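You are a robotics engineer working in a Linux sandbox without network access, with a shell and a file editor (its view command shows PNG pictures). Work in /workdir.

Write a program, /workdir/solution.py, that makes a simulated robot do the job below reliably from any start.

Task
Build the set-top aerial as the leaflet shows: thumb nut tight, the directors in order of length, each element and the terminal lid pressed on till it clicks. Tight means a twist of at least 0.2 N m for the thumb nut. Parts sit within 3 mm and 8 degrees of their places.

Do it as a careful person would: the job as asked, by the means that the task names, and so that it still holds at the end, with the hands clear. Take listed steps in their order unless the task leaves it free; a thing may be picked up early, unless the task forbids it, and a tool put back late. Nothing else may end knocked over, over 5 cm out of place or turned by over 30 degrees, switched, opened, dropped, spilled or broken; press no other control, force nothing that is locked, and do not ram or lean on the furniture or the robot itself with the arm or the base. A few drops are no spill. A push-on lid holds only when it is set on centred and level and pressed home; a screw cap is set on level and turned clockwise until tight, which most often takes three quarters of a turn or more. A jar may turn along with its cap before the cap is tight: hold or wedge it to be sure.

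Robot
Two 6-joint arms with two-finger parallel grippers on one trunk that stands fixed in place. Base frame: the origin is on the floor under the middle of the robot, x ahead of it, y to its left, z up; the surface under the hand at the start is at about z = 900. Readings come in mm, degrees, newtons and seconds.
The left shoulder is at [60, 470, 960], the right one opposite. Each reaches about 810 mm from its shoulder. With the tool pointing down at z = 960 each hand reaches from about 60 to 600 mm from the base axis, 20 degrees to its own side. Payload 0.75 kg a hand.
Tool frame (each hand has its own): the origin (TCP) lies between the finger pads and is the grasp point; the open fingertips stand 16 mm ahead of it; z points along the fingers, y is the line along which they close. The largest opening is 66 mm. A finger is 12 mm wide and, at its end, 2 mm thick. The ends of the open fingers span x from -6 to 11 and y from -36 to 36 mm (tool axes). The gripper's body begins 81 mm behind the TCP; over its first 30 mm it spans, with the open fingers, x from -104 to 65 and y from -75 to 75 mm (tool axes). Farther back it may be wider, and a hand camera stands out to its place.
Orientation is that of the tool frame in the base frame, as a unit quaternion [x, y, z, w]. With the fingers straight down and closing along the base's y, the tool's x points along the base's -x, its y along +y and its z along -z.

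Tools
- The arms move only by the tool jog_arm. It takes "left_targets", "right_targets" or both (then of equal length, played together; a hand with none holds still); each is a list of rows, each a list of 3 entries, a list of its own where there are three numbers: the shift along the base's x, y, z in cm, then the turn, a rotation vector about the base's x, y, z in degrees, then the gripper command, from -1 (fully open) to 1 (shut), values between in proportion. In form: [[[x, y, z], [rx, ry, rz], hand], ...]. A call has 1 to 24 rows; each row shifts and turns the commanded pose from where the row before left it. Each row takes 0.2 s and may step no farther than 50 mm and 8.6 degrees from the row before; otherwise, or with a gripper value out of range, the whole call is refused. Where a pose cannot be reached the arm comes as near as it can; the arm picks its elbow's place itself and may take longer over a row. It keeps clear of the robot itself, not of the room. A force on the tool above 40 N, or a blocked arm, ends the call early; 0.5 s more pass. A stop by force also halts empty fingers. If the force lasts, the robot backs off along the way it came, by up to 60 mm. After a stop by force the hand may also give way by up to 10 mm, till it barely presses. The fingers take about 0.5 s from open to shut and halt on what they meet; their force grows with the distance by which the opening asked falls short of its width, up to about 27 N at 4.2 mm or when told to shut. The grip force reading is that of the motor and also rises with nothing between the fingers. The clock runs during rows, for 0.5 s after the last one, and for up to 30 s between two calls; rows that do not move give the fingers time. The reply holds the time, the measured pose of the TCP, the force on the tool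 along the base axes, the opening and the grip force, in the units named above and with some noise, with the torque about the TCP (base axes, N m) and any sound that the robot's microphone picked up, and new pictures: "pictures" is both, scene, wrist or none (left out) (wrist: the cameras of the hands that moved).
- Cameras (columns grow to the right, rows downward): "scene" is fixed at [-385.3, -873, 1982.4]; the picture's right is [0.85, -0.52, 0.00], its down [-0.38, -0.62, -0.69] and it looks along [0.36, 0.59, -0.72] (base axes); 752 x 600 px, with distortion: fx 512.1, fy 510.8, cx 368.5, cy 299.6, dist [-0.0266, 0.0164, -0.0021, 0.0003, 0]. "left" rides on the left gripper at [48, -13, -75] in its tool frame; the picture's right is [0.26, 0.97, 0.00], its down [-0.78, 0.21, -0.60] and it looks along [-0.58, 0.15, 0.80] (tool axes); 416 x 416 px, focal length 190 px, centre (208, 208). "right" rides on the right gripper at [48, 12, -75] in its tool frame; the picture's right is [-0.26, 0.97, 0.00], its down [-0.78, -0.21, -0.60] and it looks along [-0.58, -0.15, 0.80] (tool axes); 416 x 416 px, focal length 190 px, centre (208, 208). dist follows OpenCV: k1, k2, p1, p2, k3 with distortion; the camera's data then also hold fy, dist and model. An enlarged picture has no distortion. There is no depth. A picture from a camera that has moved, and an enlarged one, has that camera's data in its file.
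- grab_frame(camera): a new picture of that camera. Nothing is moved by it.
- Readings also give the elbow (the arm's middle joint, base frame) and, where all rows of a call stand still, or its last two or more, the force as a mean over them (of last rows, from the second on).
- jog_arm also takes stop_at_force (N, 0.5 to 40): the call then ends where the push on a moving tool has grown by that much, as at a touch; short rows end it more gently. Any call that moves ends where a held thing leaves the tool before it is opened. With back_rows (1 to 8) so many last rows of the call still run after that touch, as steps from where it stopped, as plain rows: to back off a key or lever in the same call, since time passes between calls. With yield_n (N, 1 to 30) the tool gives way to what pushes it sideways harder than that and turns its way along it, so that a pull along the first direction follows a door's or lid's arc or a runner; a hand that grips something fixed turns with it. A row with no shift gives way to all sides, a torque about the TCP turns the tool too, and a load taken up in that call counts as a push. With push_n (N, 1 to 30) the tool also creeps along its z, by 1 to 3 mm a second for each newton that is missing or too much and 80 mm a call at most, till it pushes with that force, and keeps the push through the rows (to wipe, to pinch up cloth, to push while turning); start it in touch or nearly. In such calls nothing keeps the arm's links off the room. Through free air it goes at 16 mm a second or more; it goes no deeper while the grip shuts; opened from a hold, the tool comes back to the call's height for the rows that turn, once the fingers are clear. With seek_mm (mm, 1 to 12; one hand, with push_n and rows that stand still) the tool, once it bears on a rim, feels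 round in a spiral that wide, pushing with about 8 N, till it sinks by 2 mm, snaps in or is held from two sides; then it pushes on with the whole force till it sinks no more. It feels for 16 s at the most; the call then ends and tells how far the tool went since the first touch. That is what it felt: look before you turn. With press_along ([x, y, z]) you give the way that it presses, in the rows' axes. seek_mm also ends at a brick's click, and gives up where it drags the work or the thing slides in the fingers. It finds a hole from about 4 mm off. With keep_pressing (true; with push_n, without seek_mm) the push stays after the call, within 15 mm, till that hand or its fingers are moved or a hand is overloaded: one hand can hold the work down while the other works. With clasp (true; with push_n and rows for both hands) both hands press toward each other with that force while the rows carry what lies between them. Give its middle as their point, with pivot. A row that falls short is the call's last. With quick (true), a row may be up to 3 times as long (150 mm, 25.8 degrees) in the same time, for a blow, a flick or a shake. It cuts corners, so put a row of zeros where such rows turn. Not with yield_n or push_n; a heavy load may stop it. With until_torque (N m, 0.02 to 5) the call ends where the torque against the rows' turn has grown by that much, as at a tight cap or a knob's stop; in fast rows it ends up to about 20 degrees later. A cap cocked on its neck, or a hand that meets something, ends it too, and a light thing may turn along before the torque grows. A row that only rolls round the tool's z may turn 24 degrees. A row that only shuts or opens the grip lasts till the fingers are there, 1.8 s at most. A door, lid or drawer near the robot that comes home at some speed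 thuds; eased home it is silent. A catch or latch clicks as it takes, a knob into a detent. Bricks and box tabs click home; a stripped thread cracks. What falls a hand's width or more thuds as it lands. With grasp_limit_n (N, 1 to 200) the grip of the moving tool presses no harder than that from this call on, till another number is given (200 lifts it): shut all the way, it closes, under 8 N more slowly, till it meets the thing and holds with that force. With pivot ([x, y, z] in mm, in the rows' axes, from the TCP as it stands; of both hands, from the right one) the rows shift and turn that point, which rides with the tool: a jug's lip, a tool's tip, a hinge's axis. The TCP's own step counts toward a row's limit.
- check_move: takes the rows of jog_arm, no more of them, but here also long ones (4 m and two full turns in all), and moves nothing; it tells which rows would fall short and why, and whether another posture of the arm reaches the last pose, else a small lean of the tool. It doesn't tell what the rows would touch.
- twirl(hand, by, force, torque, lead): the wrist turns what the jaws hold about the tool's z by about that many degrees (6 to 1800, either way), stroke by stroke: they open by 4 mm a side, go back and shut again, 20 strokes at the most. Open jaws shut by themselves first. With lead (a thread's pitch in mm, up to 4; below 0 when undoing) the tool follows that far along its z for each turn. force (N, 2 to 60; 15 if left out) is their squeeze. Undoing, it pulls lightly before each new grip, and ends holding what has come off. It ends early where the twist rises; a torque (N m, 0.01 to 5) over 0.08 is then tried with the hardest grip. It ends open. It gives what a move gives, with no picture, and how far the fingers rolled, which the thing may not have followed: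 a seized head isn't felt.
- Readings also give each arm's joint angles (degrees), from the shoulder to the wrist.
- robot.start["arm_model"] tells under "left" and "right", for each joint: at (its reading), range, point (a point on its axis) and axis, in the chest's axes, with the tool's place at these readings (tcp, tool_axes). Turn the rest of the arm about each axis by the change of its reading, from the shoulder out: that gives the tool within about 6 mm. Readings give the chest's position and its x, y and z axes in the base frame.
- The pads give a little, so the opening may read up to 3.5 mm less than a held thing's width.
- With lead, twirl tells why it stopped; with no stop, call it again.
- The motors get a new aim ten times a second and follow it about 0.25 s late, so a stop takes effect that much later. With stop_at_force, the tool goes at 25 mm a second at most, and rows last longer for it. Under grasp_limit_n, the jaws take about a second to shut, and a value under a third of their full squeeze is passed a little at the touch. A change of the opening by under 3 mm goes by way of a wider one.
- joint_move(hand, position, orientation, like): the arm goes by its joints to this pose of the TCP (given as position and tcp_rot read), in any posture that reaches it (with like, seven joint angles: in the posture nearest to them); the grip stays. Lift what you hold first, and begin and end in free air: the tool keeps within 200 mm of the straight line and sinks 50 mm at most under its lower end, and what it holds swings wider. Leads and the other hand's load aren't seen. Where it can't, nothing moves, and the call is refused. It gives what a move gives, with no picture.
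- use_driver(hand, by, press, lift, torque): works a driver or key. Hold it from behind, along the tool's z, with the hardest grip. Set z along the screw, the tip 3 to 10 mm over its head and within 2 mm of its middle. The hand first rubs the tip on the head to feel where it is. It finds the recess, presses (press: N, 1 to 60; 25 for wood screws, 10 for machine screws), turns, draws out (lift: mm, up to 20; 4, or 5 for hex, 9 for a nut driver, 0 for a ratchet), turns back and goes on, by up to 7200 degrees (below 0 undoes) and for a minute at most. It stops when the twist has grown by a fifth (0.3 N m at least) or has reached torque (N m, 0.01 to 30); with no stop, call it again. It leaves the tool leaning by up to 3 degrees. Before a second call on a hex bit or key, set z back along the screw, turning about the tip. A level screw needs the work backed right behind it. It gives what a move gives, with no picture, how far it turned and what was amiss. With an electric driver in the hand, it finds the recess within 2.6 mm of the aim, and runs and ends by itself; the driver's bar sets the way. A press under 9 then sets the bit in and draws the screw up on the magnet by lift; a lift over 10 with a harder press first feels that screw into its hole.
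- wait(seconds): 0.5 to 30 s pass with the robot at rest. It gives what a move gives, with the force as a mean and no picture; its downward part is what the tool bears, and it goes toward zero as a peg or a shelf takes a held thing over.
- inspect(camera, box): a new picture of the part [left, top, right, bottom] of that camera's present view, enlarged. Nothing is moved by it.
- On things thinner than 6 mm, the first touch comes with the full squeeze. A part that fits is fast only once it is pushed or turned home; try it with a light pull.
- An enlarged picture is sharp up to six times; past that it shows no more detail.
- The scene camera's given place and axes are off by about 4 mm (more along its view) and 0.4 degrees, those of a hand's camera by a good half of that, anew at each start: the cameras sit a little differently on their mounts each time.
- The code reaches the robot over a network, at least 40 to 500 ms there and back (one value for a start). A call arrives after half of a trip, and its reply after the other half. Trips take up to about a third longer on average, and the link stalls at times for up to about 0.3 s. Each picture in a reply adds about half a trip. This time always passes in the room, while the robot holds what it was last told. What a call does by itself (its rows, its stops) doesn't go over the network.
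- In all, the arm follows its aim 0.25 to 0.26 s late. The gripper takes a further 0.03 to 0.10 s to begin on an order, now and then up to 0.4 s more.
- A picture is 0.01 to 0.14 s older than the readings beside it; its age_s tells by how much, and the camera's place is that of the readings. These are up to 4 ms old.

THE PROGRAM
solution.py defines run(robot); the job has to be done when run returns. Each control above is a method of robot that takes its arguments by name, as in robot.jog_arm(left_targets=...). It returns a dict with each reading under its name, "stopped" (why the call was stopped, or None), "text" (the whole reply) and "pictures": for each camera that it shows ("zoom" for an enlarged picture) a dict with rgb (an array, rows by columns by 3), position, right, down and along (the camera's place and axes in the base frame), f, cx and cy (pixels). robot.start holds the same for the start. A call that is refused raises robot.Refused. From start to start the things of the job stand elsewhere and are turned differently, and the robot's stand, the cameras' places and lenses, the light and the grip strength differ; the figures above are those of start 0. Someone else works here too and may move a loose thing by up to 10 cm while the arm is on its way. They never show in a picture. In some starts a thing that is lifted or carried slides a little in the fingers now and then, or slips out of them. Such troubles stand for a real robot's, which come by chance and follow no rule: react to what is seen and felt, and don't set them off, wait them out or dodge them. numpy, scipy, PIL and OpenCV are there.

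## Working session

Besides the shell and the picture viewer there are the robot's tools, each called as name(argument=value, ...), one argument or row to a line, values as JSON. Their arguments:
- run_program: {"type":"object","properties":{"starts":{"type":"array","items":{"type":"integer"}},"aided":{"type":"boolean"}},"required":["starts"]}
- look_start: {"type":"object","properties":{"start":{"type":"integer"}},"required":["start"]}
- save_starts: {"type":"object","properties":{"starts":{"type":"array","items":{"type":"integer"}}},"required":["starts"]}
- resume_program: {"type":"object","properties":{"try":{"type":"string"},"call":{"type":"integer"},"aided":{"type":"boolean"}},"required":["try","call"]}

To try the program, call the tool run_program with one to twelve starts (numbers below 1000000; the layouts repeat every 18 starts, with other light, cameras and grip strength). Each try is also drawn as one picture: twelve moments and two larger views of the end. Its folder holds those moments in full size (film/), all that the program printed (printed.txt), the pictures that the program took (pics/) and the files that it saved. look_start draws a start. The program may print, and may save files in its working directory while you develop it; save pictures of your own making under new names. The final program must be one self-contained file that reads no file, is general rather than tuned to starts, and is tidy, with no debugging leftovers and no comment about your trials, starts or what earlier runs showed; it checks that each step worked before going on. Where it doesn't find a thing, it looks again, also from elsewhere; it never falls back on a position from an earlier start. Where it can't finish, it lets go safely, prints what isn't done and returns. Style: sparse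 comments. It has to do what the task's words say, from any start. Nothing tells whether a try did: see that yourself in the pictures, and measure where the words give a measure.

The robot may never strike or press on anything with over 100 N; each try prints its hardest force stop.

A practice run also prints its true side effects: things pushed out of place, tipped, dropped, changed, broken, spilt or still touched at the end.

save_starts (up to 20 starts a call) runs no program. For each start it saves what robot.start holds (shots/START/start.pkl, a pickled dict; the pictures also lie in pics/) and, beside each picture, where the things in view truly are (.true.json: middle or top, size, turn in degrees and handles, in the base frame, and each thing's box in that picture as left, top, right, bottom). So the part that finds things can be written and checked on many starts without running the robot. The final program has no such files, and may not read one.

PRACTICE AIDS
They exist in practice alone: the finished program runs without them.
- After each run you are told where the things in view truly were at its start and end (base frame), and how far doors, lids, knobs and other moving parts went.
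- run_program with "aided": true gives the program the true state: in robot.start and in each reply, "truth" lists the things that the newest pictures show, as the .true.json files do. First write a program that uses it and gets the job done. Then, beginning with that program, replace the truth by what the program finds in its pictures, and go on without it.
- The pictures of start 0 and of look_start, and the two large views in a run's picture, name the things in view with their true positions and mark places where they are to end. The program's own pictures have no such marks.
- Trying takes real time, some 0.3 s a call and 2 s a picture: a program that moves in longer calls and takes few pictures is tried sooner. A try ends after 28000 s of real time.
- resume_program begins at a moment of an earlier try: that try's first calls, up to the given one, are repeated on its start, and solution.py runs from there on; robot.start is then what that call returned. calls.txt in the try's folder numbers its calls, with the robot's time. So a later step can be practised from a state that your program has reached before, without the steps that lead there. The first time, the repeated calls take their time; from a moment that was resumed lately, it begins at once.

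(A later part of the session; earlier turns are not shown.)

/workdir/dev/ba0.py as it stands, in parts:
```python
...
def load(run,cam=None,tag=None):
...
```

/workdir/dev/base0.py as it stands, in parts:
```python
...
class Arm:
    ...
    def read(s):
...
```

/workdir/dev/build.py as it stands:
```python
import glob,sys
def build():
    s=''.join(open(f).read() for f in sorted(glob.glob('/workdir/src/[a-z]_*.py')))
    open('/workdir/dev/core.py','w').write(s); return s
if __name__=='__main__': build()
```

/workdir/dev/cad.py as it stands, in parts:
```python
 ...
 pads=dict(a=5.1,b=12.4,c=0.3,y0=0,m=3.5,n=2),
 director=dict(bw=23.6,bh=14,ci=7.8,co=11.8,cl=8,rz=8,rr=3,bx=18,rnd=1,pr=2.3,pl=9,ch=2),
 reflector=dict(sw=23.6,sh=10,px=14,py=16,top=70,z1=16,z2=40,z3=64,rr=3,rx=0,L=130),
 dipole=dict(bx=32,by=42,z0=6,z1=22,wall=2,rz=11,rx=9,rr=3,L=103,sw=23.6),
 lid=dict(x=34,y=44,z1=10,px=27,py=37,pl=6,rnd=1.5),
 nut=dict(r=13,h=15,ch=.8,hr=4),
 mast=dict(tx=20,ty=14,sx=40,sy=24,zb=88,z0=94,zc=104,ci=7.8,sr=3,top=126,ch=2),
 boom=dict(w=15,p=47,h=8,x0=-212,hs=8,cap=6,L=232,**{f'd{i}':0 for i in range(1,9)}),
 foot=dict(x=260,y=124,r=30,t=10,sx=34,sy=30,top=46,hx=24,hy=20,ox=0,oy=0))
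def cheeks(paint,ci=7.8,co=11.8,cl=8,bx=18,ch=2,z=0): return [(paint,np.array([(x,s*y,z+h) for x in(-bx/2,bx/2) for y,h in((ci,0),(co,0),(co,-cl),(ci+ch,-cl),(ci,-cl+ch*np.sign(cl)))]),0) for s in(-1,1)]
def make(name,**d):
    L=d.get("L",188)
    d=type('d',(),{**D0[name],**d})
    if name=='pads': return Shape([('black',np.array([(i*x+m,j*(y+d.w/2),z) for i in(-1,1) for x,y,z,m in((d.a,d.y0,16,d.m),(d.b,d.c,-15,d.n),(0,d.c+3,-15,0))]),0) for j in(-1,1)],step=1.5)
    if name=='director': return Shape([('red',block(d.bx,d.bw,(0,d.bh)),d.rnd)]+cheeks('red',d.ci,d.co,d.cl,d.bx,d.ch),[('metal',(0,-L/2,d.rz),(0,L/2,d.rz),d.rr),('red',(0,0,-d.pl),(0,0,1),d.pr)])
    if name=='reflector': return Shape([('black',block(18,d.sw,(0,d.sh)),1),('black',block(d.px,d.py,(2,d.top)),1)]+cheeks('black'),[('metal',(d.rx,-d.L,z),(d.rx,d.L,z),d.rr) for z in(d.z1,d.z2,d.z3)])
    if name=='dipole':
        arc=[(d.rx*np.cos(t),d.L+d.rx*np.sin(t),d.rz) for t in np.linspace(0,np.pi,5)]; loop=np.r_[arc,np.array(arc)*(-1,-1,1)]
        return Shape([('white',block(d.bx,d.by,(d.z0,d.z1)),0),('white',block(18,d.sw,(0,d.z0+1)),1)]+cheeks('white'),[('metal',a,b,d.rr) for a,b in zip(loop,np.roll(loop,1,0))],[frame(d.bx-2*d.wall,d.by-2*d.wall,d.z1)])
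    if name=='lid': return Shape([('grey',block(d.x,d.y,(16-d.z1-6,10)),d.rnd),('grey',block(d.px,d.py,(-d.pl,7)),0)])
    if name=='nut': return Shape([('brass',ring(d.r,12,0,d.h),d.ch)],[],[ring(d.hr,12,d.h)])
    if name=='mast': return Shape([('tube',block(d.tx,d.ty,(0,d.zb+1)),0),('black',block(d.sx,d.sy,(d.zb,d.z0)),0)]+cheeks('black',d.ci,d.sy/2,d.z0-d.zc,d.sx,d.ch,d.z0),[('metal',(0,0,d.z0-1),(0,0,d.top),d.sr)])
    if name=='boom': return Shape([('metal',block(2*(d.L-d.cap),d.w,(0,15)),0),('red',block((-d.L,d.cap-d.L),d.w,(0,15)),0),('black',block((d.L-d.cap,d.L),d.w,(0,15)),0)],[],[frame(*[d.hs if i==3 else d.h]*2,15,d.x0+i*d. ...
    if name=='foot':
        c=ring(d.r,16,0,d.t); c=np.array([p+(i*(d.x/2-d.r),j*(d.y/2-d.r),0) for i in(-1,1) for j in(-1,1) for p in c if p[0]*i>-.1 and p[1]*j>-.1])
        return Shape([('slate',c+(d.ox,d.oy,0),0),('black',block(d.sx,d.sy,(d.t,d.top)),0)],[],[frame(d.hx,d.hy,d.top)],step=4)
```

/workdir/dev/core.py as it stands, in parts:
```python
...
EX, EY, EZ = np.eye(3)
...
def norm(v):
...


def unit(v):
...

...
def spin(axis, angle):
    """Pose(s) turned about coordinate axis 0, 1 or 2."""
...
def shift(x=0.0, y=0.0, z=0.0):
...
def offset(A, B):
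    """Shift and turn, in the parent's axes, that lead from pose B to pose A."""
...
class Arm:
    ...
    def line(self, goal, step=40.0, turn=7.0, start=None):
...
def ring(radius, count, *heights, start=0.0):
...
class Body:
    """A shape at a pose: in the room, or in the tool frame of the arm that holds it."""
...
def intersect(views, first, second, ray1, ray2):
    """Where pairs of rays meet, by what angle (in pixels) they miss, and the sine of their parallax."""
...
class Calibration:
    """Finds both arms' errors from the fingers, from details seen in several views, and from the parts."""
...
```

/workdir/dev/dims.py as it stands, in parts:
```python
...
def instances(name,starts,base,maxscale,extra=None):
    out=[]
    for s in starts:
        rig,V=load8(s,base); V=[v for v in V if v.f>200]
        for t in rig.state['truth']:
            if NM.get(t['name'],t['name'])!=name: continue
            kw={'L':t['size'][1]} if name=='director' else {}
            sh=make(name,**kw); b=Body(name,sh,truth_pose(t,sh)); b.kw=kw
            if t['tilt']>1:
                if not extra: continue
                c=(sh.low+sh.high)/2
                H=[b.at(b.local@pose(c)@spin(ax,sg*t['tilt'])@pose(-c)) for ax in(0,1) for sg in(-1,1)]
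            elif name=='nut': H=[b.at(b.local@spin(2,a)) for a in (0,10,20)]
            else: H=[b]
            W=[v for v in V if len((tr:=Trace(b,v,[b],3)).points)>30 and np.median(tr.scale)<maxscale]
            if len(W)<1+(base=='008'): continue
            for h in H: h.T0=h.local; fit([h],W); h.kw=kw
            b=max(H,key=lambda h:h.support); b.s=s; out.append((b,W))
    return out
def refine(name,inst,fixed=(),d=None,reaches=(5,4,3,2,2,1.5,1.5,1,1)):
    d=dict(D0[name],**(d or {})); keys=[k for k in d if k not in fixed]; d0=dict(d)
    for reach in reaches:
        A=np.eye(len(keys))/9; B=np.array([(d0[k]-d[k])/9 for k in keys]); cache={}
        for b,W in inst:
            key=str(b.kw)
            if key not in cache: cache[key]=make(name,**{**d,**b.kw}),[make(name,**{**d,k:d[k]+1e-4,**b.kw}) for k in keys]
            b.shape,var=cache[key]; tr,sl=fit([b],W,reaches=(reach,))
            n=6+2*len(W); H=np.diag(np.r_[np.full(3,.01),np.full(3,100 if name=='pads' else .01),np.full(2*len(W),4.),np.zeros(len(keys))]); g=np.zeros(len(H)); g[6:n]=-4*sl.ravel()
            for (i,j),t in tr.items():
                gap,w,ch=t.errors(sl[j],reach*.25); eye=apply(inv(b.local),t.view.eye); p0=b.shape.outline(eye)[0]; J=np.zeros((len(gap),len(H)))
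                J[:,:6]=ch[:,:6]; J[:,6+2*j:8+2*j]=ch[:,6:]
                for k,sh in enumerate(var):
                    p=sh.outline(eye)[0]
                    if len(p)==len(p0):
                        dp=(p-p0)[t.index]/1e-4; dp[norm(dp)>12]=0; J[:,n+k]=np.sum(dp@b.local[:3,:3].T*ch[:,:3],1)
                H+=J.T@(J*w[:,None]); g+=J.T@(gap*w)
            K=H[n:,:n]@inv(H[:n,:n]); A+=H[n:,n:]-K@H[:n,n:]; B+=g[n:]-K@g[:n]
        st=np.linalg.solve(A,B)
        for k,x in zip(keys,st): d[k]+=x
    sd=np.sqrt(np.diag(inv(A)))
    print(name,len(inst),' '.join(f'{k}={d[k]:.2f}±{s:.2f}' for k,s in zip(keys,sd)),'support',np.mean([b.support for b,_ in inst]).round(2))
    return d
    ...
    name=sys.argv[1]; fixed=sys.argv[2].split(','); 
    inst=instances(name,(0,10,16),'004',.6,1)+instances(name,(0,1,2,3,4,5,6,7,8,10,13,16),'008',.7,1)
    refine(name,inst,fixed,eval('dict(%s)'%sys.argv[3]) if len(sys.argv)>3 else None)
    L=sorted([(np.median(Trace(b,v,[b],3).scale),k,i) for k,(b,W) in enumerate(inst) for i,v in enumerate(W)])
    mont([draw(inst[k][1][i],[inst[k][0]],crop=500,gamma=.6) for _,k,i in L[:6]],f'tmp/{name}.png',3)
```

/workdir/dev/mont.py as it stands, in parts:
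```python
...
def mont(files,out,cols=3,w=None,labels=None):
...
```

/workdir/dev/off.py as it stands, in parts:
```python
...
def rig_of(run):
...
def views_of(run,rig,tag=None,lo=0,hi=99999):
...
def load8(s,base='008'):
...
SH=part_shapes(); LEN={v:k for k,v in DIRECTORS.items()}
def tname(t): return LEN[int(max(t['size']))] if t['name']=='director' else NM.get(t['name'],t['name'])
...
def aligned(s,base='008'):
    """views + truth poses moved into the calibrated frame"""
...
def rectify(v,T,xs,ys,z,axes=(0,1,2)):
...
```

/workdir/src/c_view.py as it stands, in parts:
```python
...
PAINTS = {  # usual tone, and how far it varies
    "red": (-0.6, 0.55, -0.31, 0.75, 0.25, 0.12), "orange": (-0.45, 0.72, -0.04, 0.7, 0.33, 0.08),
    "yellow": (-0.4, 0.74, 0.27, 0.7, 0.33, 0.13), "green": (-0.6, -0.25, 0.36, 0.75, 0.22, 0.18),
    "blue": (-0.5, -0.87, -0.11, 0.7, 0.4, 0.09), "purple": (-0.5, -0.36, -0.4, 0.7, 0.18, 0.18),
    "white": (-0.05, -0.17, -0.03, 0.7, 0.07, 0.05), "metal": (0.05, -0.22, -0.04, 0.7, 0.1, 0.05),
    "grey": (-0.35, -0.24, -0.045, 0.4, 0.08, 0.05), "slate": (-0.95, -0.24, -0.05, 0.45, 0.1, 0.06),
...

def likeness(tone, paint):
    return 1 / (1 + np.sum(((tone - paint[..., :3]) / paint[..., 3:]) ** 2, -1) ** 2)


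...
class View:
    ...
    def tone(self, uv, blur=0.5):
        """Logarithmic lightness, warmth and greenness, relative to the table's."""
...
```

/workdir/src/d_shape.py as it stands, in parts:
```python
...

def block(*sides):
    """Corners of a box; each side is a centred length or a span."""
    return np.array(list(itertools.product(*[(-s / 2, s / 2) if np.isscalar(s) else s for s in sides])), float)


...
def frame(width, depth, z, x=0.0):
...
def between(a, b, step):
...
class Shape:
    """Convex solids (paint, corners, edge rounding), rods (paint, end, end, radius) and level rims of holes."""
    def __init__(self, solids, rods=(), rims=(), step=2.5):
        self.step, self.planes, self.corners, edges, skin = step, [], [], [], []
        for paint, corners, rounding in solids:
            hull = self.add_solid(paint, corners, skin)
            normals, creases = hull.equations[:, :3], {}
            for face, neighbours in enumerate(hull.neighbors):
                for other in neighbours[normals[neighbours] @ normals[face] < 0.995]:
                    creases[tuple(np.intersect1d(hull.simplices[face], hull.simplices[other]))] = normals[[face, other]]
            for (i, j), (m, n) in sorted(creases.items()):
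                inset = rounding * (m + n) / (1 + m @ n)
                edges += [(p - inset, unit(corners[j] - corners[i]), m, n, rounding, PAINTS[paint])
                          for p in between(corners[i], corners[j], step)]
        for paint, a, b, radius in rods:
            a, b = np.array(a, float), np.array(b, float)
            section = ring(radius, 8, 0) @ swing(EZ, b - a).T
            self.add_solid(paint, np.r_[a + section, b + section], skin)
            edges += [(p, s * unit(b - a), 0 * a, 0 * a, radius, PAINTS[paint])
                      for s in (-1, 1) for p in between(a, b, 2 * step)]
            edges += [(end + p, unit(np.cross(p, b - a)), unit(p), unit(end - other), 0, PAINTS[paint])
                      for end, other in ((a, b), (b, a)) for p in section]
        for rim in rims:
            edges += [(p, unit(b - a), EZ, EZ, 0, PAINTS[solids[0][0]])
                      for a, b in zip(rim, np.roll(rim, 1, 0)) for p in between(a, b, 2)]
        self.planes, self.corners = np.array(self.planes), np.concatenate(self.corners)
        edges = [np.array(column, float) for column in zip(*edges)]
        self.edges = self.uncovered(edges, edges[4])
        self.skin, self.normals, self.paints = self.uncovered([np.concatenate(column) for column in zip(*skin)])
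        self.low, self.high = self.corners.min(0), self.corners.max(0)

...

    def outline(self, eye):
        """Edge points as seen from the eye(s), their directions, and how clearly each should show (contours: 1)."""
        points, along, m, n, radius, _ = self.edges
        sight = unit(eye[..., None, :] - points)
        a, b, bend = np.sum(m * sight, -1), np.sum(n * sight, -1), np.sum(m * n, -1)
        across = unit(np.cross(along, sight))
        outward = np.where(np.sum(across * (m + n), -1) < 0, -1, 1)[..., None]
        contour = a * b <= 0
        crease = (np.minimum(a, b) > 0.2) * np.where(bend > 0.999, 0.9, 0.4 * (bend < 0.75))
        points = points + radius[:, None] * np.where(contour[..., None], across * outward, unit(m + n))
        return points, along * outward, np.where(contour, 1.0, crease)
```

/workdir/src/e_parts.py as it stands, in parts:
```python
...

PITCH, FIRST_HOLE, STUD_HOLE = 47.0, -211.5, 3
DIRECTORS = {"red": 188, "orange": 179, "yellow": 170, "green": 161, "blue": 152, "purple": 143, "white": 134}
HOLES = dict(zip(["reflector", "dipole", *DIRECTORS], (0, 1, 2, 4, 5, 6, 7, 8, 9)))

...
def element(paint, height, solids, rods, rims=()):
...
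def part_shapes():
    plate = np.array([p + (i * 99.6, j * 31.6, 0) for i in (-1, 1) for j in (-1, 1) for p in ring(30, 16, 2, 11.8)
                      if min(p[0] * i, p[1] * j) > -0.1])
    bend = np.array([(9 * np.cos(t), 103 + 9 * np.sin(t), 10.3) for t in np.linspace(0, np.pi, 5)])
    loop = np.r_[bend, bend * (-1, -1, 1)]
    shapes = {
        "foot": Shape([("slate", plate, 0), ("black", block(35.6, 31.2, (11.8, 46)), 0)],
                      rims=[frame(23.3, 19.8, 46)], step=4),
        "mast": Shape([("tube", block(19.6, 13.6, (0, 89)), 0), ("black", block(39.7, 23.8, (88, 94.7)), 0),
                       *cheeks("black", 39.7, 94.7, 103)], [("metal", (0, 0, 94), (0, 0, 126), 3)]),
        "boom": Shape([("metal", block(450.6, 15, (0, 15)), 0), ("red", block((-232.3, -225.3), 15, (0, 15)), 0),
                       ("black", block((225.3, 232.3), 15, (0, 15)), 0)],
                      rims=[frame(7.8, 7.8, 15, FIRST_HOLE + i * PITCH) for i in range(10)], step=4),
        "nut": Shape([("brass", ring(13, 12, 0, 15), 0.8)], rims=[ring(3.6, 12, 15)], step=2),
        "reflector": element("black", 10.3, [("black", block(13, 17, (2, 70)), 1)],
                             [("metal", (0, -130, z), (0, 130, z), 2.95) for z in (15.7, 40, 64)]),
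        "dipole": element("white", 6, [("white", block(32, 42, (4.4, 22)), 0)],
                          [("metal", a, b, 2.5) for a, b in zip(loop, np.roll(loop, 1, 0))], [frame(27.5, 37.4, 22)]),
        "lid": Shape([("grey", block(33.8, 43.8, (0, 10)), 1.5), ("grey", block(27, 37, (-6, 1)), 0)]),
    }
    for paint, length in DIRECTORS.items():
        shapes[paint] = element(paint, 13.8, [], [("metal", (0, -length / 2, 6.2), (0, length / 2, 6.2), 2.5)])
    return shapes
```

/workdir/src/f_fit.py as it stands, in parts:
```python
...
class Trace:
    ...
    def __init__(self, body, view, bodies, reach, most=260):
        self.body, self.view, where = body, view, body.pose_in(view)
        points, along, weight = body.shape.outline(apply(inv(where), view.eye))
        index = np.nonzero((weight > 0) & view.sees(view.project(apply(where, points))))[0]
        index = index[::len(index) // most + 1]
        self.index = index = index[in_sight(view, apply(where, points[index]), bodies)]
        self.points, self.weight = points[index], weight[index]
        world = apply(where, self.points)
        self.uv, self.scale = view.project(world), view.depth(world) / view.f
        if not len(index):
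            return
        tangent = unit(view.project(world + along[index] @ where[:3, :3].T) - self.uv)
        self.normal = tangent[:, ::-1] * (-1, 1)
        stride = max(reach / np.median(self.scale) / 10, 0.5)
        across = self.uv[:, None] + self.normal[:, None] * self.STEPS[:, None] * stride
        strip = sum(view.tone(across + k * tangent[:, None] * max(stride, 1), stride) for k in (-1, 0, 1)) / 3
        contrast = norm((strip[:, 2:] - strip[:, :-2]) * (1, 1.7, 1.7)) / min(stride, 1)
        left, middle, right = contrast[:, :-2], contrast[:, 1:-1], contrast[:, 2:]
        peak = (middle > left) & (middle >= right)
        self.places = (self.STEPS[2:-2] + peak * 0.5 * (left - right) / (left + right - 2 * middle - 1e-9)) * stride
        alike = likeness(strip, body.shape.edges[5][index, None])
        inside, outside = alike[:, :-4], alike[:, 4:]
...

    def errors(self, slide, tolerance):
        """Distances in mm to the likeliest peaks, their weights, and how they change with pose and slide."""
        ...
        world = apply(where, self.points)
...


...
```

View /workdir/tmp/a.png

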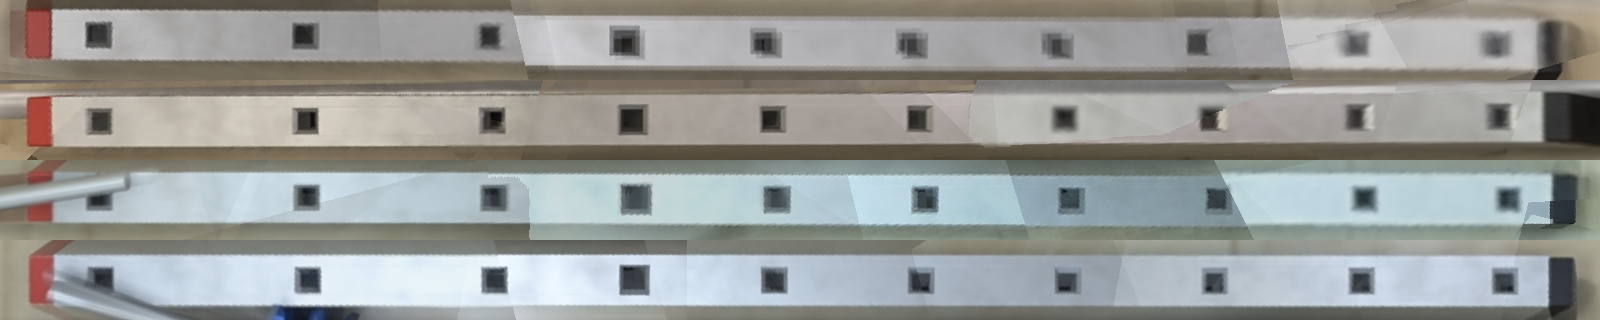

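```bash
cd /workdir; python - <<'E'
s=open('dev/cad.py').read()
s=s.replace("rz=11,rx=9,rr=3,L=103","rz=10.3,rx=7.3,rr=2.5,L=105,ox=0").replace("z0=6,z1=22","z0=5,z1=22").replace("loop=np.r_[arc,np.array(arc)*(-1,-1,1)]","loop=np.r_[arc,np.array(arc)*(-1,-1,1)]+(d.ox,0,0)")
s=s.replace("nut=dict(r=13,h=15,ch=.8,hr=4)","nut=dict(r=13,h=15,ch=.8,hr=3.6,z0=4,br=7)").replace("[('brass',ring(d.r,12,0,d.h),d.ch)]","[('brass',ring(d.r,12,d.z0,d.h),d.ch),('brass',ring(d.br,12,0,6),0)]")
s=s.replace("boom=dict(w=15,p=47,h=8,x0=-212,hs=8,cap=6,L=232,**{f'd{i}':0 for i in range(1,9)})","boom=dict(w=15,h=7.8,hs=9,cap=7,L=232,**{f'd{i}':x for i,x in enumerate((-210,-148,-92,-50,-8,36,80,124,168,211))})").replace("d.x0+i*d.p+getattr","getattr")
s=s.replace("r=30,t=10,sx=34,sy=30,top=46,hx=24,hy=20","r=34,t=10,b=0,sx=36,sy=31,top=46,hx=24,hy=19").replace("ring(d.r,16,0,d.t)","ring(d.r,16,d.b,d.t)")
s=s.replace("rz=8,rr=3,bx=18","rz=6.2,rr=2.5,bx=18").replace("z1=10,px=27","z1=9,px=27").replace("px=14,py=16","px=13,py=17")
open('dev/cad.py','w').write(s)
s=open('dev/dims.py').read()
s=s.replace("rig,V=load8(s,base)","rig,V,_=aligned(s,base)").replace("np.full(3,.01),np.full(3,100","np.full(3,2),np.full(3,100").replace("g[6:n]=-4*sl.ravel()","g[6:n]=-4*sl.ravel(); g[:3]=-2*offset(b.local,b.T0)[:3]")
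s=s.replace("(0,1,2,3,4,5,6,7,8,10,13,16)","(0,2,3,4,6,10,13,16)").replace("'004',.6,1)","'004',.6,0)").replace("'008',.7,1)","'008',.8,0)").replace("crop=500","crop=400").replace("L[:6]],f'tmp/{name}.png',3","L[:8:2]],f'tmp/{name}.png',4")
open('dev/dims.py','w').write(s)
E
export OMP_NUM_THREADS=1; (for n in mast reflector nut foot; do python dev/dims.py $n x_; done ) > tmp/c1.txt 2>&1 & (for n in dipole lid director boom; do python dev/dims.py $n x_; done) >tmp/c2.txt 2>&1; wait; cat tmp/c1.txt tmp/c2.txt; python dev/mont.py tmp/a.png 1 0 tmp/{dipole,nut,foot}.png
```

```text
mast 11 tx=19.36±0.08 ty=13.61±0.08 sx=39.62±0.08 sy=23.85±0.06 zb=88.31±0.18 z0=95.24±0.17 zc=103.31±0.17 ci=7.95±0.04 sr=2.97±0.05 top=124.48±0.24 ch=1.54±0.06 support 0.51
reflector 11 sw=23.63±0.18 sh=8.22±0.29 px=11.69±0.09 py=17.32±0.09 top=70.01±0.17 z1=12.02±0.17 z2=36.72±0.16 z3=63.15±0.16 rr=2.70±0.02 rx=-0.06±0.05 L=129.81±0.18 support 0.33
nut 10 r=12.83±0.05 h=14.96±0.31 ch=-0.11±0.24 hr=3.46±0.05 z0=5.46±0.34 br=7.64±0.70 support 0.64
foot 11 x=258.72±0.20 y=122.67±0.09 r=30.91±0.28 t=11.50±0.25 b=1.78±0.27 sx=37.86±0.09 sy=31.74±0.10 top=45.74±0.25 hx=25.48±0.09 hy=19.59±0.09 ox=-0.36±0.10 oy=0.02±0.07 support 0.52
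dipole 5 bx=32.03±0.10 by=42.24±0.10 z0=4.68±0.36 z1=22.25±0.32 wall=2.24±0.05 rz=10.15±0.32 rx=7.97±0.06 rr=2.43±0.05 L=104.13±0.15 ox=-0.46±0.06 sw=23.60±3.00 support 0.4
lid 11 x=33.76±0.14 y=43.77±0.13 z1=9.71±0.23 px=28.17±0.48 py=35.62±0.65 pl=6.33±0.52 rnd=1.66±0.30 support 0.48
director 61 bw=23.80±0.06 bh=14.09±0.08 ci=7.79±0.08 co=11.97±0.03 cl=6.99±0.10 rz=7.47±0.06 rr=2.47±0.01 bx=17.81±0.04 rnd=1.25±0.10 pr=1.98±0.34 pl=8.19±0.43 ch=2.16±0.20 support 0.32
boom 11 w=15.12±0.03 h=7.78±0.03 hs=8.98±0.09 cap=7.21±0.10 L=231.65±0.11 d0=-210.24±0.11 d1=-148.26±0.11 d2=-92.21±0.11 d3=-50.12±0.12 d4=-8.04±0.12 d5=36.02±0.12 d6=80.15±0.12 d7=124.22±0.13 d8=168.21±0.11 d9=211.21±0.12 support 0.65
```

View /workdir/tmp/a.png

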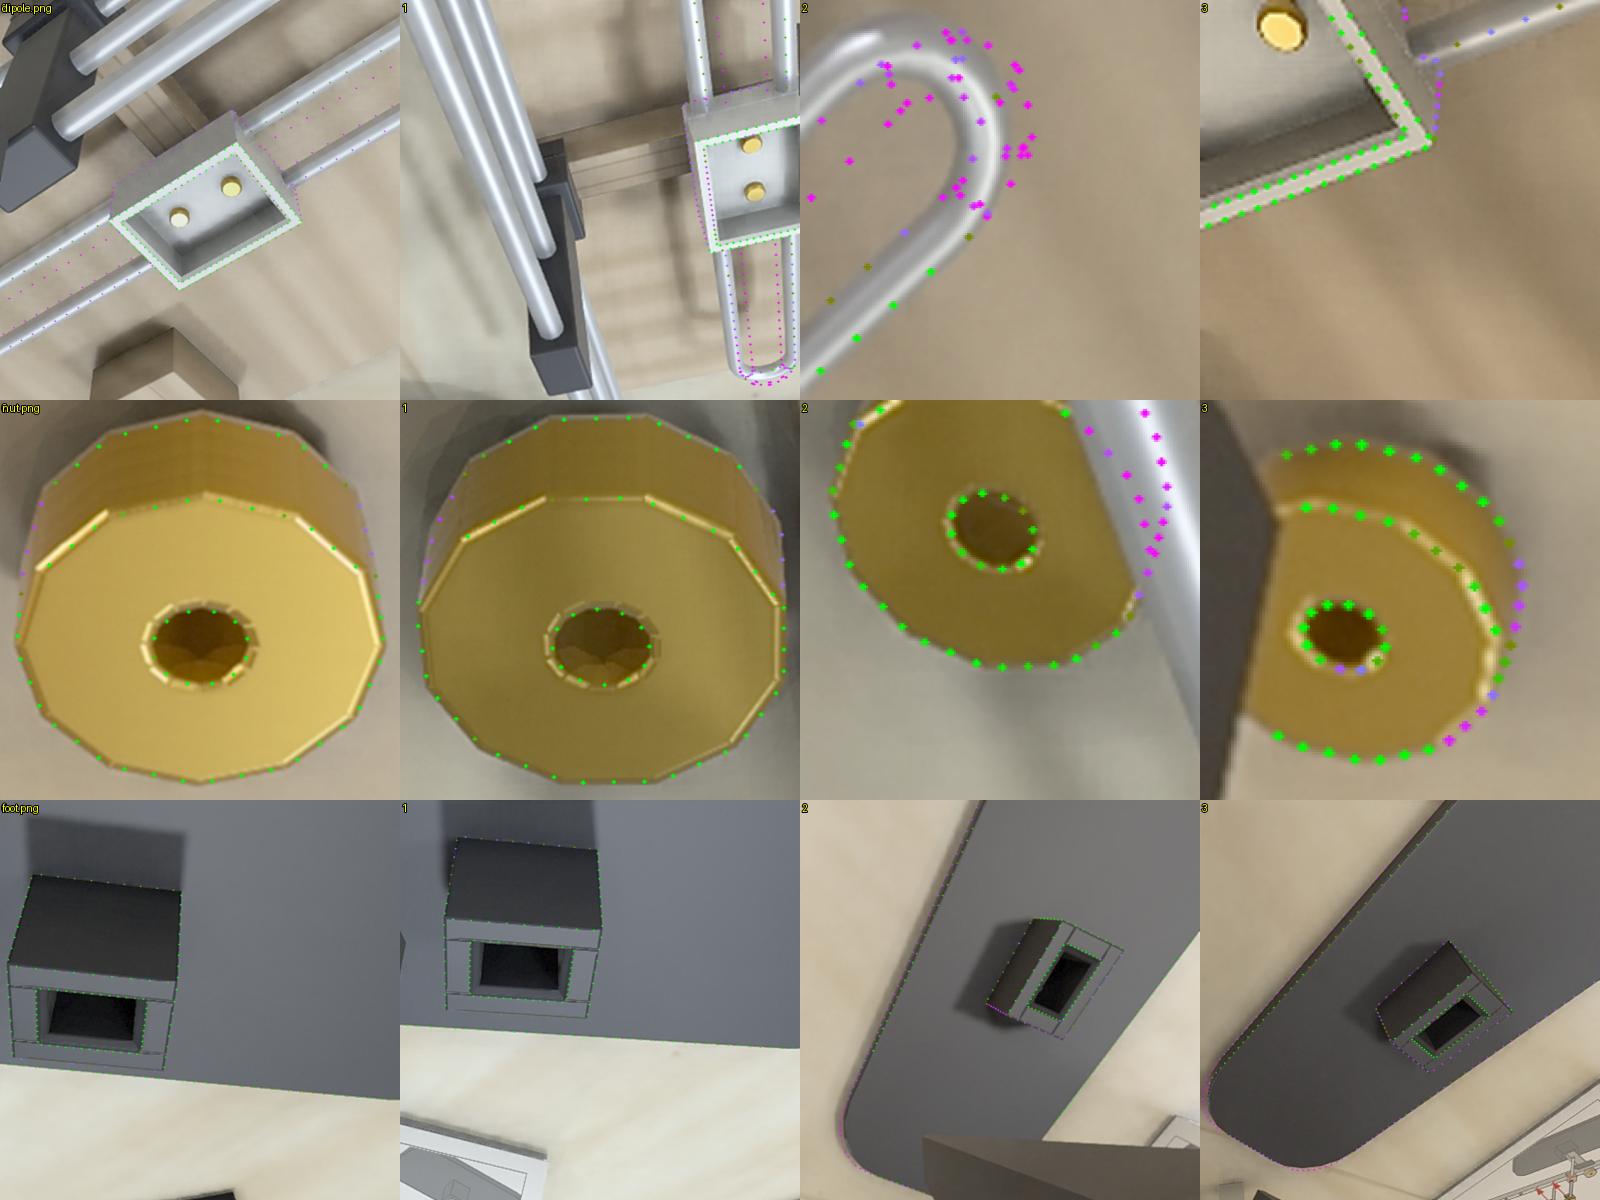

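```bash
cd /workdir; python - <<'E'
s=open('src/d_shape.py').read()
s=s.replace('''            edges += [(p, s * unit(b - a), 0 * a, 0 * a, radius, PAINTS[paint])
                      for s in (-1, 1) for p in between(a, b, 2 * step)]
            edges += [(end + p, unit(np.cross(p, b - a)), unit(p), unit(end - other), 0, PAINTS[paint])
                      for end, other in ((a, b), (b, a)) for p in section]
''','''            edges += [(p, unit(b - a), 0 * a, 0 * a, radius, PAINTS[paint]) for p in between(a, b, 1.5 * step)]
''')
a=s.index('    def outline')
s=s[:a]+'''    def outline(self, eye):
        """Edge points as seen from the eye(s), their directions, and their kinds, which are also their weights."""
        points, along, m, n, radius, _ = self.edges
        sight = unit(eye[..., None, :] - points)
        a, b, bend = np.sum(m * sight, -1), np.sum(n * sight, -1), np.sum(m * n, -1)
        across = unit(np.cross(along, sight))
        outward = np.where(np.sum(across * (m + n), -1) < 0, -1, 1)[..., None]
        kind = np.select([norm(m) + 0 * a == 0, a * b <= 0, np.minimum(a, b) < 0.2, bend > 0.999, bend < 0.75],
                         [ROD, CONTOUR, 0, RIM, CREASE])
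        bulge = np.select([kind[..., None] == ROD, kind[..., None] == CONTOUR], [sight, across * outward], unit(m + n))
        return points + radius[:, None] * bulge, along * outward, kind
'''
s=s.replace('shapes\n\ndef block','shapes\n\nCONTOUR, RIM, ROD, CREASE = 1.0, 0.9, 0.7, 0.4\n\n\ndef block')
open('src/d_shape.py','w').write(s)
s=open('src/f_fit.py').read()
a=s.index('        stride = max('); b=s.index('    def errors(')
s=s[:a]+'''        pixel = np.median(self.scale)
        stride = max(reach / pixel / 10, 0.5)
        across = self.uv[:, None] + self.normal[:, None] * self.STEPS[:, None] * stride
        rod, paint = self.weight == ROD, body.shape.edges[5][index, None]
        flank = np.where(rod, 1.45 * body.shape.edges[4][index], 1.0) / self.scale
        flank = (np.hypot(flank, 1.2)[:, None] * self.normal)[:, None]
        before, after = view.tone(across[:, 1:-1] - flank, stride), view.tone(across[:, 1:-1] + flank, stride)
        strip = sum(view.tone(across + k * tangent[:, None] * max(stride, 1), stride) for k in (-0.6, 0.6)) / 2
        response = contrast(strip[:, 2:], strip[:, :-2]) / min(stride, 1)
        inside, outside = likeness(before, paint), likeness(after, paint)
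        fitting = np.where(self.weight[:, None] == CONTOUR, 0.25 + 0.75 * inside - 0.2 * outside * (1 + inside),
                           0.3 + 0.7 * np.maximum(inside, outside))
        if rod.any():
            before, core, after = (view.tone(across[rod, 1:-1] + k * flank[rod], 1 / pixel) for k in (-1, 0, 1))
            response[rod] = np.maximum(contrast(core, (before + after) / 2) - 0.4 * contrast(before, after), 0)
            fitting[rod] = 0.15 + 0.85 * likeness(core, paint[rod])
        left, middle, right = response[:, :-2], response[:, 1:-1], response[:, 2:]
        peak = (middle > left) & (middle >= right)
        self.places = (self.STEPS[2:-2] + peak * 0.5 * (left - right) / (left + right - 2 * middle - 1e-9)) * stride
        self.strength = peak * middle ** 2.2 / (middle ** 2 + 0.045 ** 2) * fitting[:, 1:-1]

'''+s[b:]
open('src/f_fit.py','w').write(s)
s=open('src/c_view.py').read()
s=s.replace('def likeness(','''def contrast(a, b):
    return np.sqrt((a - b) ** 2 @ np.float32([1, 4, 4]))


def likeness(''')
open('src/c_view.py','w').write(s)
s=open('src/e_parts.py').read()
s=s.replace("PITCH, FIRST_HOLE, STUD_HOLE = 47.0, -211.5, 3\n","STUD_HOLE = -50.0\n").replace("(0, 1, 2, 4, 5, 6, 7, 8, 9)","(-210, -148, -92, -8, 36, 80, 124, 168, 211)")
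s=s.replace("[frame(7.8, 7.8, 15, FIRST_HOLE + i * PITCH) for i in range(10)]","[frame(9, 9, 15, STUD_HOLE)] + [frame(7.8, 7.8, 15, x) for x in HOLES.values()]").replace("450.6","449").replace("225.3","224.5").replace("232.3","231.7")
s=s.replace("block(35.6, 31.2,","block(37.9, 31.8,").replace("23.3, 19.8","25.5, 19.6").replace("99.6, j * 31.6","98.4, j * 30.4").replace("ring(30, 16","ring(31, 16")
s=s.replace('''Shape([("brass", ring(13, 12, 0, 15), 0.8)], rims=[ring(3.6, 12, 15)], step=2)''','''Shape([("brass", ring(12.85, 12, 5.3, 15), 0), ("brass", ring(7.5, 12, 0, 6), 0)],
                     rims=[ring(3.5, 12, 15)], step=2)''').replace("block(27, 37,","block(27, 36.5,")
s=s.replace("9 * np.cos(t), 103 + 9 * np.sin(t), 10.3","11 * np.cos(t), 101.5 + 11 * np.sin(t), 12")
open('src/e_parts.py','w').write(s)
s=open('dev/cad.py').read()
s=s.replace("rz=10.3,rx=7.3,rr=2.5,L=105","rz=12,rx=11,rr=2.5,L=101.5")
open('dev/cad.py','w').write(s)
E
export OMP_NUM_THREADS=1; (for n in  reflector dipole; do python dev/dims.py $n rr,L; done ) > tmp/c1.txt 2>&1 & (for n in director; do python dev/dims.py $n rr; done) >tmp/c2.txt 2>&1; wait; cat tmp/c1.txt tmp/c2.txt
```

```text
reflector 11 sw=23.58±0.13 sh=9.08±0.27 px=11.77±0.07 py=17.47±0.07 top=69.70±0.13 z1=9.00±0.13 z2=37.06±0.13 z3=64.20±0.13 rx=-0.63±0.04 support 0.64
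dipole 5 bx=32.14±0.09 by=42.20±0.09 z0=4.81±0.34 z1=22.26±0.30 wall=2.23±0.05 rz=9.18±0.31 rx=10.97±0.04 ox=-0.45±0.06 sw=23.60±3.00 support 0.67
director 61 bw=23.89±0.06 bh=14.09±0.08 ci=7.84±0.07 co=11.98±0.03 cl=6.96±0.10 rz=8.14±0.06 bx=17.88±0.04 rnd=1.37±0.09 pr=2.30±3.00 pl=9.00±3.00 ch=2.18±0.19 support 0.41
```

```bash
cd /workdir; python dev/mont.py tmp/a.png 1 0 tmp/{director,reflector}.png
```

```text
(no output)
```

View /workdir/tmp/a.png

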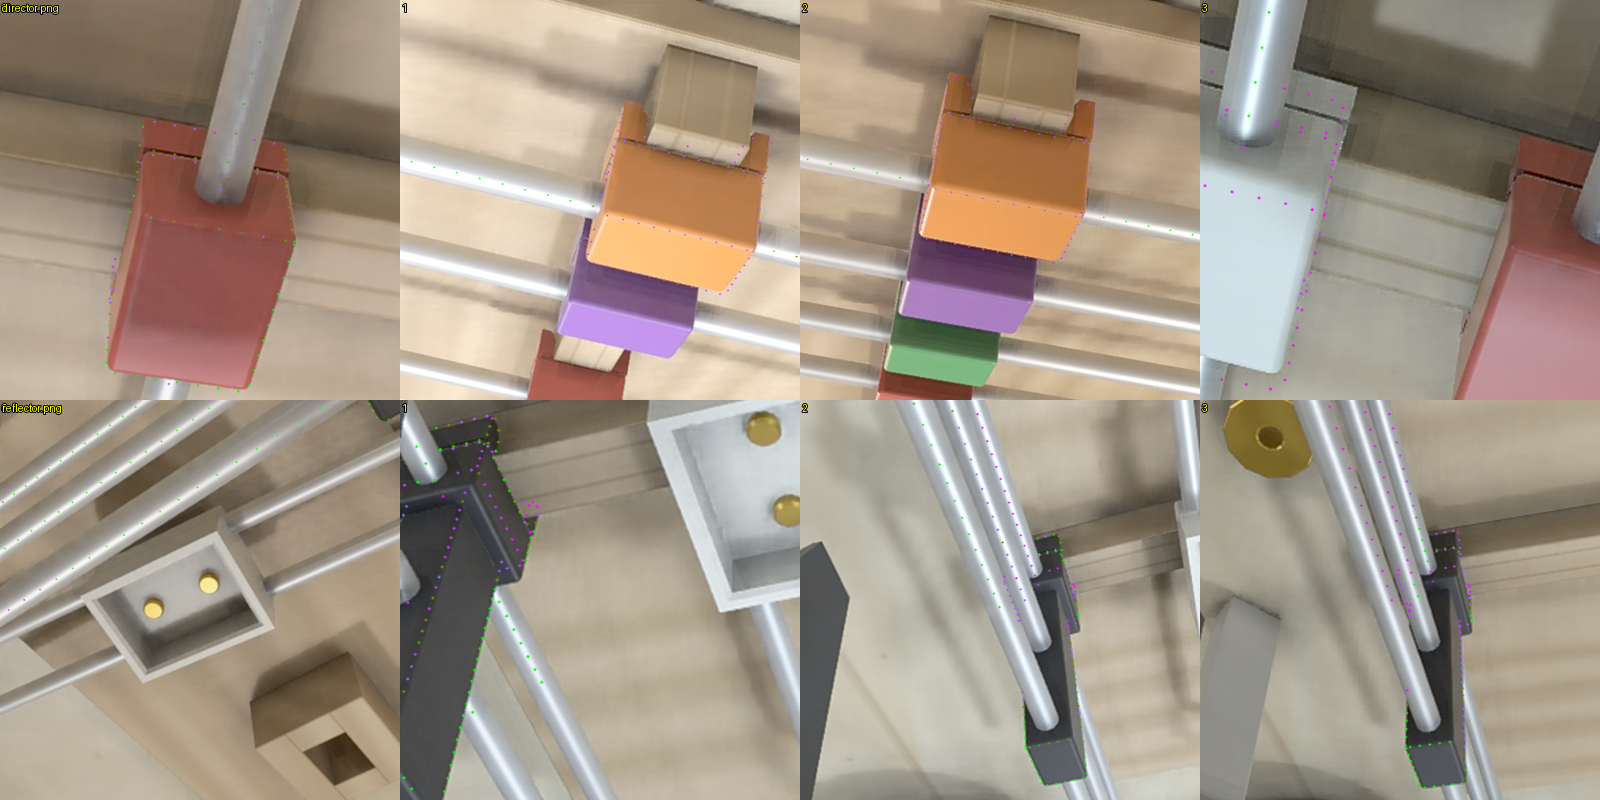

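```bash
cd /workdir; python - <<'E'
s=open('src/e_parts.py').read()
s=s.replace('element("black", 10.3, [("black", block(13, 17, (2, 70)), 1)]','element("black", 14, [("black", block(11.8, 17.6, (2, 70)), 1)]').replace("(15.7, 40, 64)","(7.3, 35.5, 63)").replace("2.95","3").replace("np.sin(t), 12)","np.sin(t), 8.2)").replace("13.8","14").replace(", 6.2)",", 7)").replace("(4.4, 22)","(4.6, 22)")
open('src/e_parts.py','w').write(s)
s=open('src/f_fit.py').read()
s=s.replace('''        index = np.nonzero((weight > 0)''','''        points += np.outer(0.4 * body.shape.edges[4] * (weight == ROD), where[2, :3])  # rods mirror the table below
        index = np.nonzero((weight > 0)''')
open('src/f_fit.py','w').write(s)
E
export OMP_NUM_THREADS=1; time (python dev/t_cal.py 0 1 2 3 4 5 > tmp/c1.txt 2>&1 & python dev/t_cal.py 6 7 8 10 13 16 > tmp/c2.txt 2>&1; wait); cat tmp/c1.txt tmp/c2.txt | sed 's/shift.*turn//'
cat > dev/t1.py <<'E'
from off import *
rig,V,T=aligned(10); ims=[]
for n in('director board','fittings board'):
  P=shift(*T[n]['centre'][:2],900)@spin(2,T[n]['yaw'])
  for z in ((24,) if n[0]=='d' else (24,30)):
    xs=np.arange(-150,150,.6); L=[]
    for v in V:
        im,ok=rectify(v,P,xs,xs,z); im=im.astype(float); im[~ok]=np.nan
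        if norm(v.eye-P[:3,3])<450: L.append(im)
    im=np.nan_to_num(np.nanmedian(L,0)).astype(np.uint8)
    for k in range(-150,151,10):
        p=int((k+150)/.6); l=12 if k%50==0 else 5; cv2.line(im,(p,0),(p,l),(255,0,0)); cv2.line(im,(0,p),(l,p),(255,0,0))
    ims.append(im)
mont(ims,'tmp/a.png',3)
E
rm tmp/a.png; python dev/t1.py 2>/dev/null
```

```text
0 6.4s  0.25 rms [0.87 0.45 1.01] max 2.8 0.61
  2.8s  0.23 rms [0.5  0.33 1.02] max 1.9 0.6
1 5.2s  0.09 rms [0.48 1.56 1.24] max 2.4 0.66
  3.1s  0.18 rms [0.45 0.5  0.87] max 1.4 0.66
2 6.2s  0.28 rms [0.35 0.64 0.7 ] max 1.1 0.7
  2.9s  0.29 rms [0.33 0.35 0.93] max 1.5 0.72
3 5.1s  0.37 rms [0.33 1.05 2.06] max 3.3 0.64
  2.7s  0.36 rms [0.24 0.53 0.79] max 1.5 0.65
4 6.3s  -0.29 rms [0.28 0.85 1.57] max 2.7 0.63
  2.8s  -0.25 rms [0.37 0.5  1.  ] max 2.2 0.64
5 7.1s  -0.33 rms [4.15 1.84 2.41] max 11.0 0.52
  2.8s  -0.36 rms [3.75 1.74 1.88] max 11.2 0.55
6 7.1s  -0.44 rms [0.24 0.71 1.2 ] max 1.7 0.64
  2.8s  -0.36 rms [0.29 0.18 0.87] max 1.9 0.64
7 6.2s  -0.58 rms [1.18 1.92 2.9 ] max 4.6 0.63
  2.8s  -0.43 rms [0.7  0.71 1.32] max 2.2 0.64
8 5.6s  -0.57 rms [1.81 2.12 3.13] max 7.0 0.53
  2.7s  -0.63 rms [2.05 1.87 1.85] max 5.2 0.56
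10 6.1s  -0.12 rms [0.43 0.51 1.95] max 2.7 0.65
  2.8s  -0.12 rms [0.34 0.36 0.59] max 1.1 0.65
13 5.9s  0.00 rms [0.43 0.56 0.76] max 1.5 0.64
  2.9s  0.03 rms [0.44 0.48 0.66] max 1.2 0.65
16 5.9s  0.71 rms [0.54 1.3  1.02] max 4.3 0.64
  2.7s  0.71 rms [0.26 0.33 2.01] max 3.1 0.65
real	1m40.538s
user	3m17.954s
sys	0m0.626s
```

View /workdir/tmp/a.png

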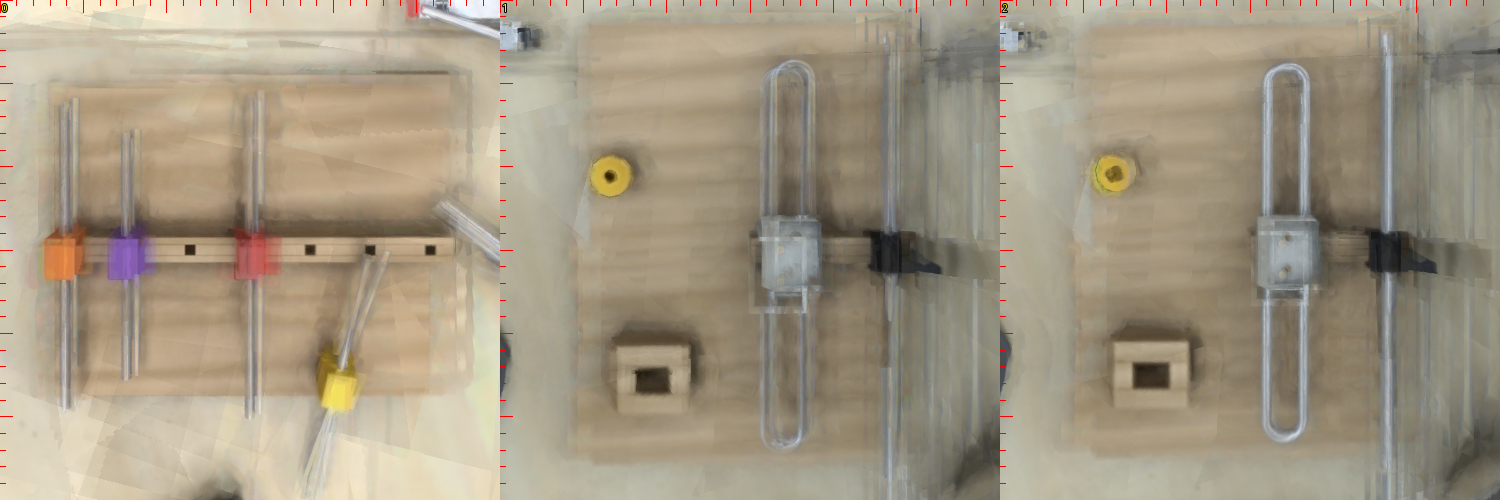

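```bash
cd /workdir; python - <<'E'
s=open('src/e_parts.py').read()
s=s.replace('''    }
    for paint''','''        "director board": Shape([("wood", block(250, 200, (0, 8)), 0), ("wood", block(244, 14, (8, 24)), 0)],
                                rims=[frame(6, 6, 24, 36 * i) for i in range(-3, 4)], step=4.5),
        "fittings board": Shape([("wood", block(200, 280, (0, 8)), 0), ("wood", block((0, 98), 14, (8, 24)), 0),
                                 ("wood", block((-83, -37), (55, 95), (8, 30)), 0)],
                                rims=[frame(21, 15, 30, -60) + 75 * EY], step=4.5),
    }
    for paint''')
open('src/e_parts.py','w').write(s)
E
cat > dev/t1.py <<'E'
from off import *
for s in sys.argv[1:]:
    run=f'runs/008_start{s}'; rig=rig_of(run); V=views_of(run,rig,'cal')
    f0=core.fit
    def f(b,*a,**k):
        r=f0(b,*a,**k); print(b[0].local[:3,3],round(b[0].support,2),end=''); return r
    core.fit=f; cal=Calibration(rig.arms,V); core.fit=f0; print(); print(cal.errors.reshape(2,-1))
    pts,miss,par=intersect(V,*cal.matches); ok=abs(miss)<.5; side=np.array([v.arm.side for v in V]); k=side[cal.matches[0]]+side[cal.matches[1]]
    print([(int((k==i).sum()),int((ok&(k==i)).sum())) for i in(2,0,-2)])
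    rig,V=load8(s); print(np.array([a.errors for a in rig.arms])); gt=pickle.load(open(run+'/gt.pkl','rb'))
    print(*[f"{n} {Body(n,SH[n],gt[n][0]).middle-(*t['centre'][:2],np.mean(t['foot_top_z']))} {gt[n][1]:.2f};" for t in rig.state['truth'] if (n:=tname(t)) in gt])
E
python dev/t1.py 5 8
```

```text
[ 3.92 -2.16 -0.63] 0.67[1.09 0.88 6.38] 0.35[ 3.92 -2.16 -0.63] 0.67[-1.27  1.51  0.59] 0.26[ 3.92 -2.17 -0.64] 0.67[ 3.92 -2.16 -0.65] 0.67[ 2.63  0.84 -0.18] 0.63[ 2.62  0.85 -0.19] 0.64[ 2.62  0.84 -0.17] 0.64[ 2.61  0.84 -0.18] 0.63[ 1.01 -0.88  3.7 ] 0.38[ 2.62  0.84 -0.19] 0.63
[[ 0.63  0.04  0.03 -3.38  0.84 -1.79 -3.74  2.09  0.62 -0.09  0.13  0.01 -5.88 -0.69 -0.75]
 [-0.05  0.04 -0.06  1.99  2.59  1.47 -2.53 -0.84  0.09  0.25  0.33  0.01  5.88  0.69  0.75]]
[(1117, 811), (1037, 627), (1627, 1233)]
[[ 0.67  0.16 -0.03 -3.41  0.77 -1.76 -3.49  2.04  0.75 -0.09  0.13  0.02 -6.84 -0.17  0.39]
 [-0.1   0.09 -0.09  1.99  2.61  1.48 -2.6  -0.82  0.13  0.25  0.36  0.01  6.33  0.15  1.24]]
foot [-7.38  2.43 -0.02] 0.41; mast [-3.58  5.51 -0.16] 0.46; boom [-6.54  3.71  0.73] 0.88; nut [-4.84  3.47 -1.72] 0.44; reflector [ 1.87  1.63 -5.64] 0.60; dipole [-3.34  6.6   0.85] 0.65; red [-8.52  5.96 -1.5 ] 0.73; orange [-6.81  5.4  -0.76] 0.65; yellow [-8.1   5.96 -0.84] 0.65; green [-8.91  5.83 -1.54] 0.69; blue [-1.43  7.32 -0.21] 0.31; purple [-9.53  5.69 -1.89] 0.58; white [6.04 7.19 1.95] 0.24; lid [-3.53  5.9  -0.27] 0.46;
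[ 2.33 -4.6  -3.19] 0.68[ 1.15  3.55 -2.01] 0.19[-0.07 -2.23  2.22] 0.38[-1.23 -1.1   4.77] 0.35[ 2.31 -4.61 -3.21] 0.69[-0.12 -2.2   2.27] 0.38[1.72 1.22 0.75] 0.77[1.71 1.23 0.74] 0.78[1.72 1.22 0.75] 0.78[1.71 1.22 0.73] 0.78[1.71 1.21 0.74] 0.78[1.71 1.22 0.74] 0.78
[[ 0.73  0.16  0.01 -4.88  1.72 -1.63 -2.34  4.59  3.23 -0.07  0.15  0.    0.64  0.29 -2.65]
 [ 0.81  0.63 -0.08 -0.99 -2.81 -0.43 -1.58 -1.35 -0.65 -0.08  0.09 -0.01 -0.64 -0.29  2.65]]
[(1168, 781), (523, 138), (1170, 852)]
[[ 0.77  0.1   0.03 -4.88  1.77 -1.59 -2.24  4.55  3.25 -0.06  0.17  0.01  1.6  -1.2  -0.98]
 [ 0.82  0.72 -0.15 -0.99 -2.8  -0.39 -1.54 -1.39 -0.25 -0.08  0.14 -0.01 -0.73  1.03  6.05]]
foot [7.09 4.56 1.22] 0.66; mast [10.14  2.02 -1.63] 0.52; boom [5.93 3.22 2.29] 0.77; reflector [10.86  3.67 -0.03] 0.59; dipole [7.52 3.52 2.52] 0.74; red [ 0.52  6.75 -0.9 ] 0.68; orange [4.   4.55 4.17] 0.25; yellow [ 1.61  6.15 -0.78] 0.53; green [-1.9   6.96 -3.  ] 0.60; blue [4.86 4.96 0.57] 0.61; purple [ 7.25 -0.04 -0.11] 0.16; white [ 0.91  6.79 -0.27] 0.52; lid [10.67  3.91 -0.52] 0.68;
```

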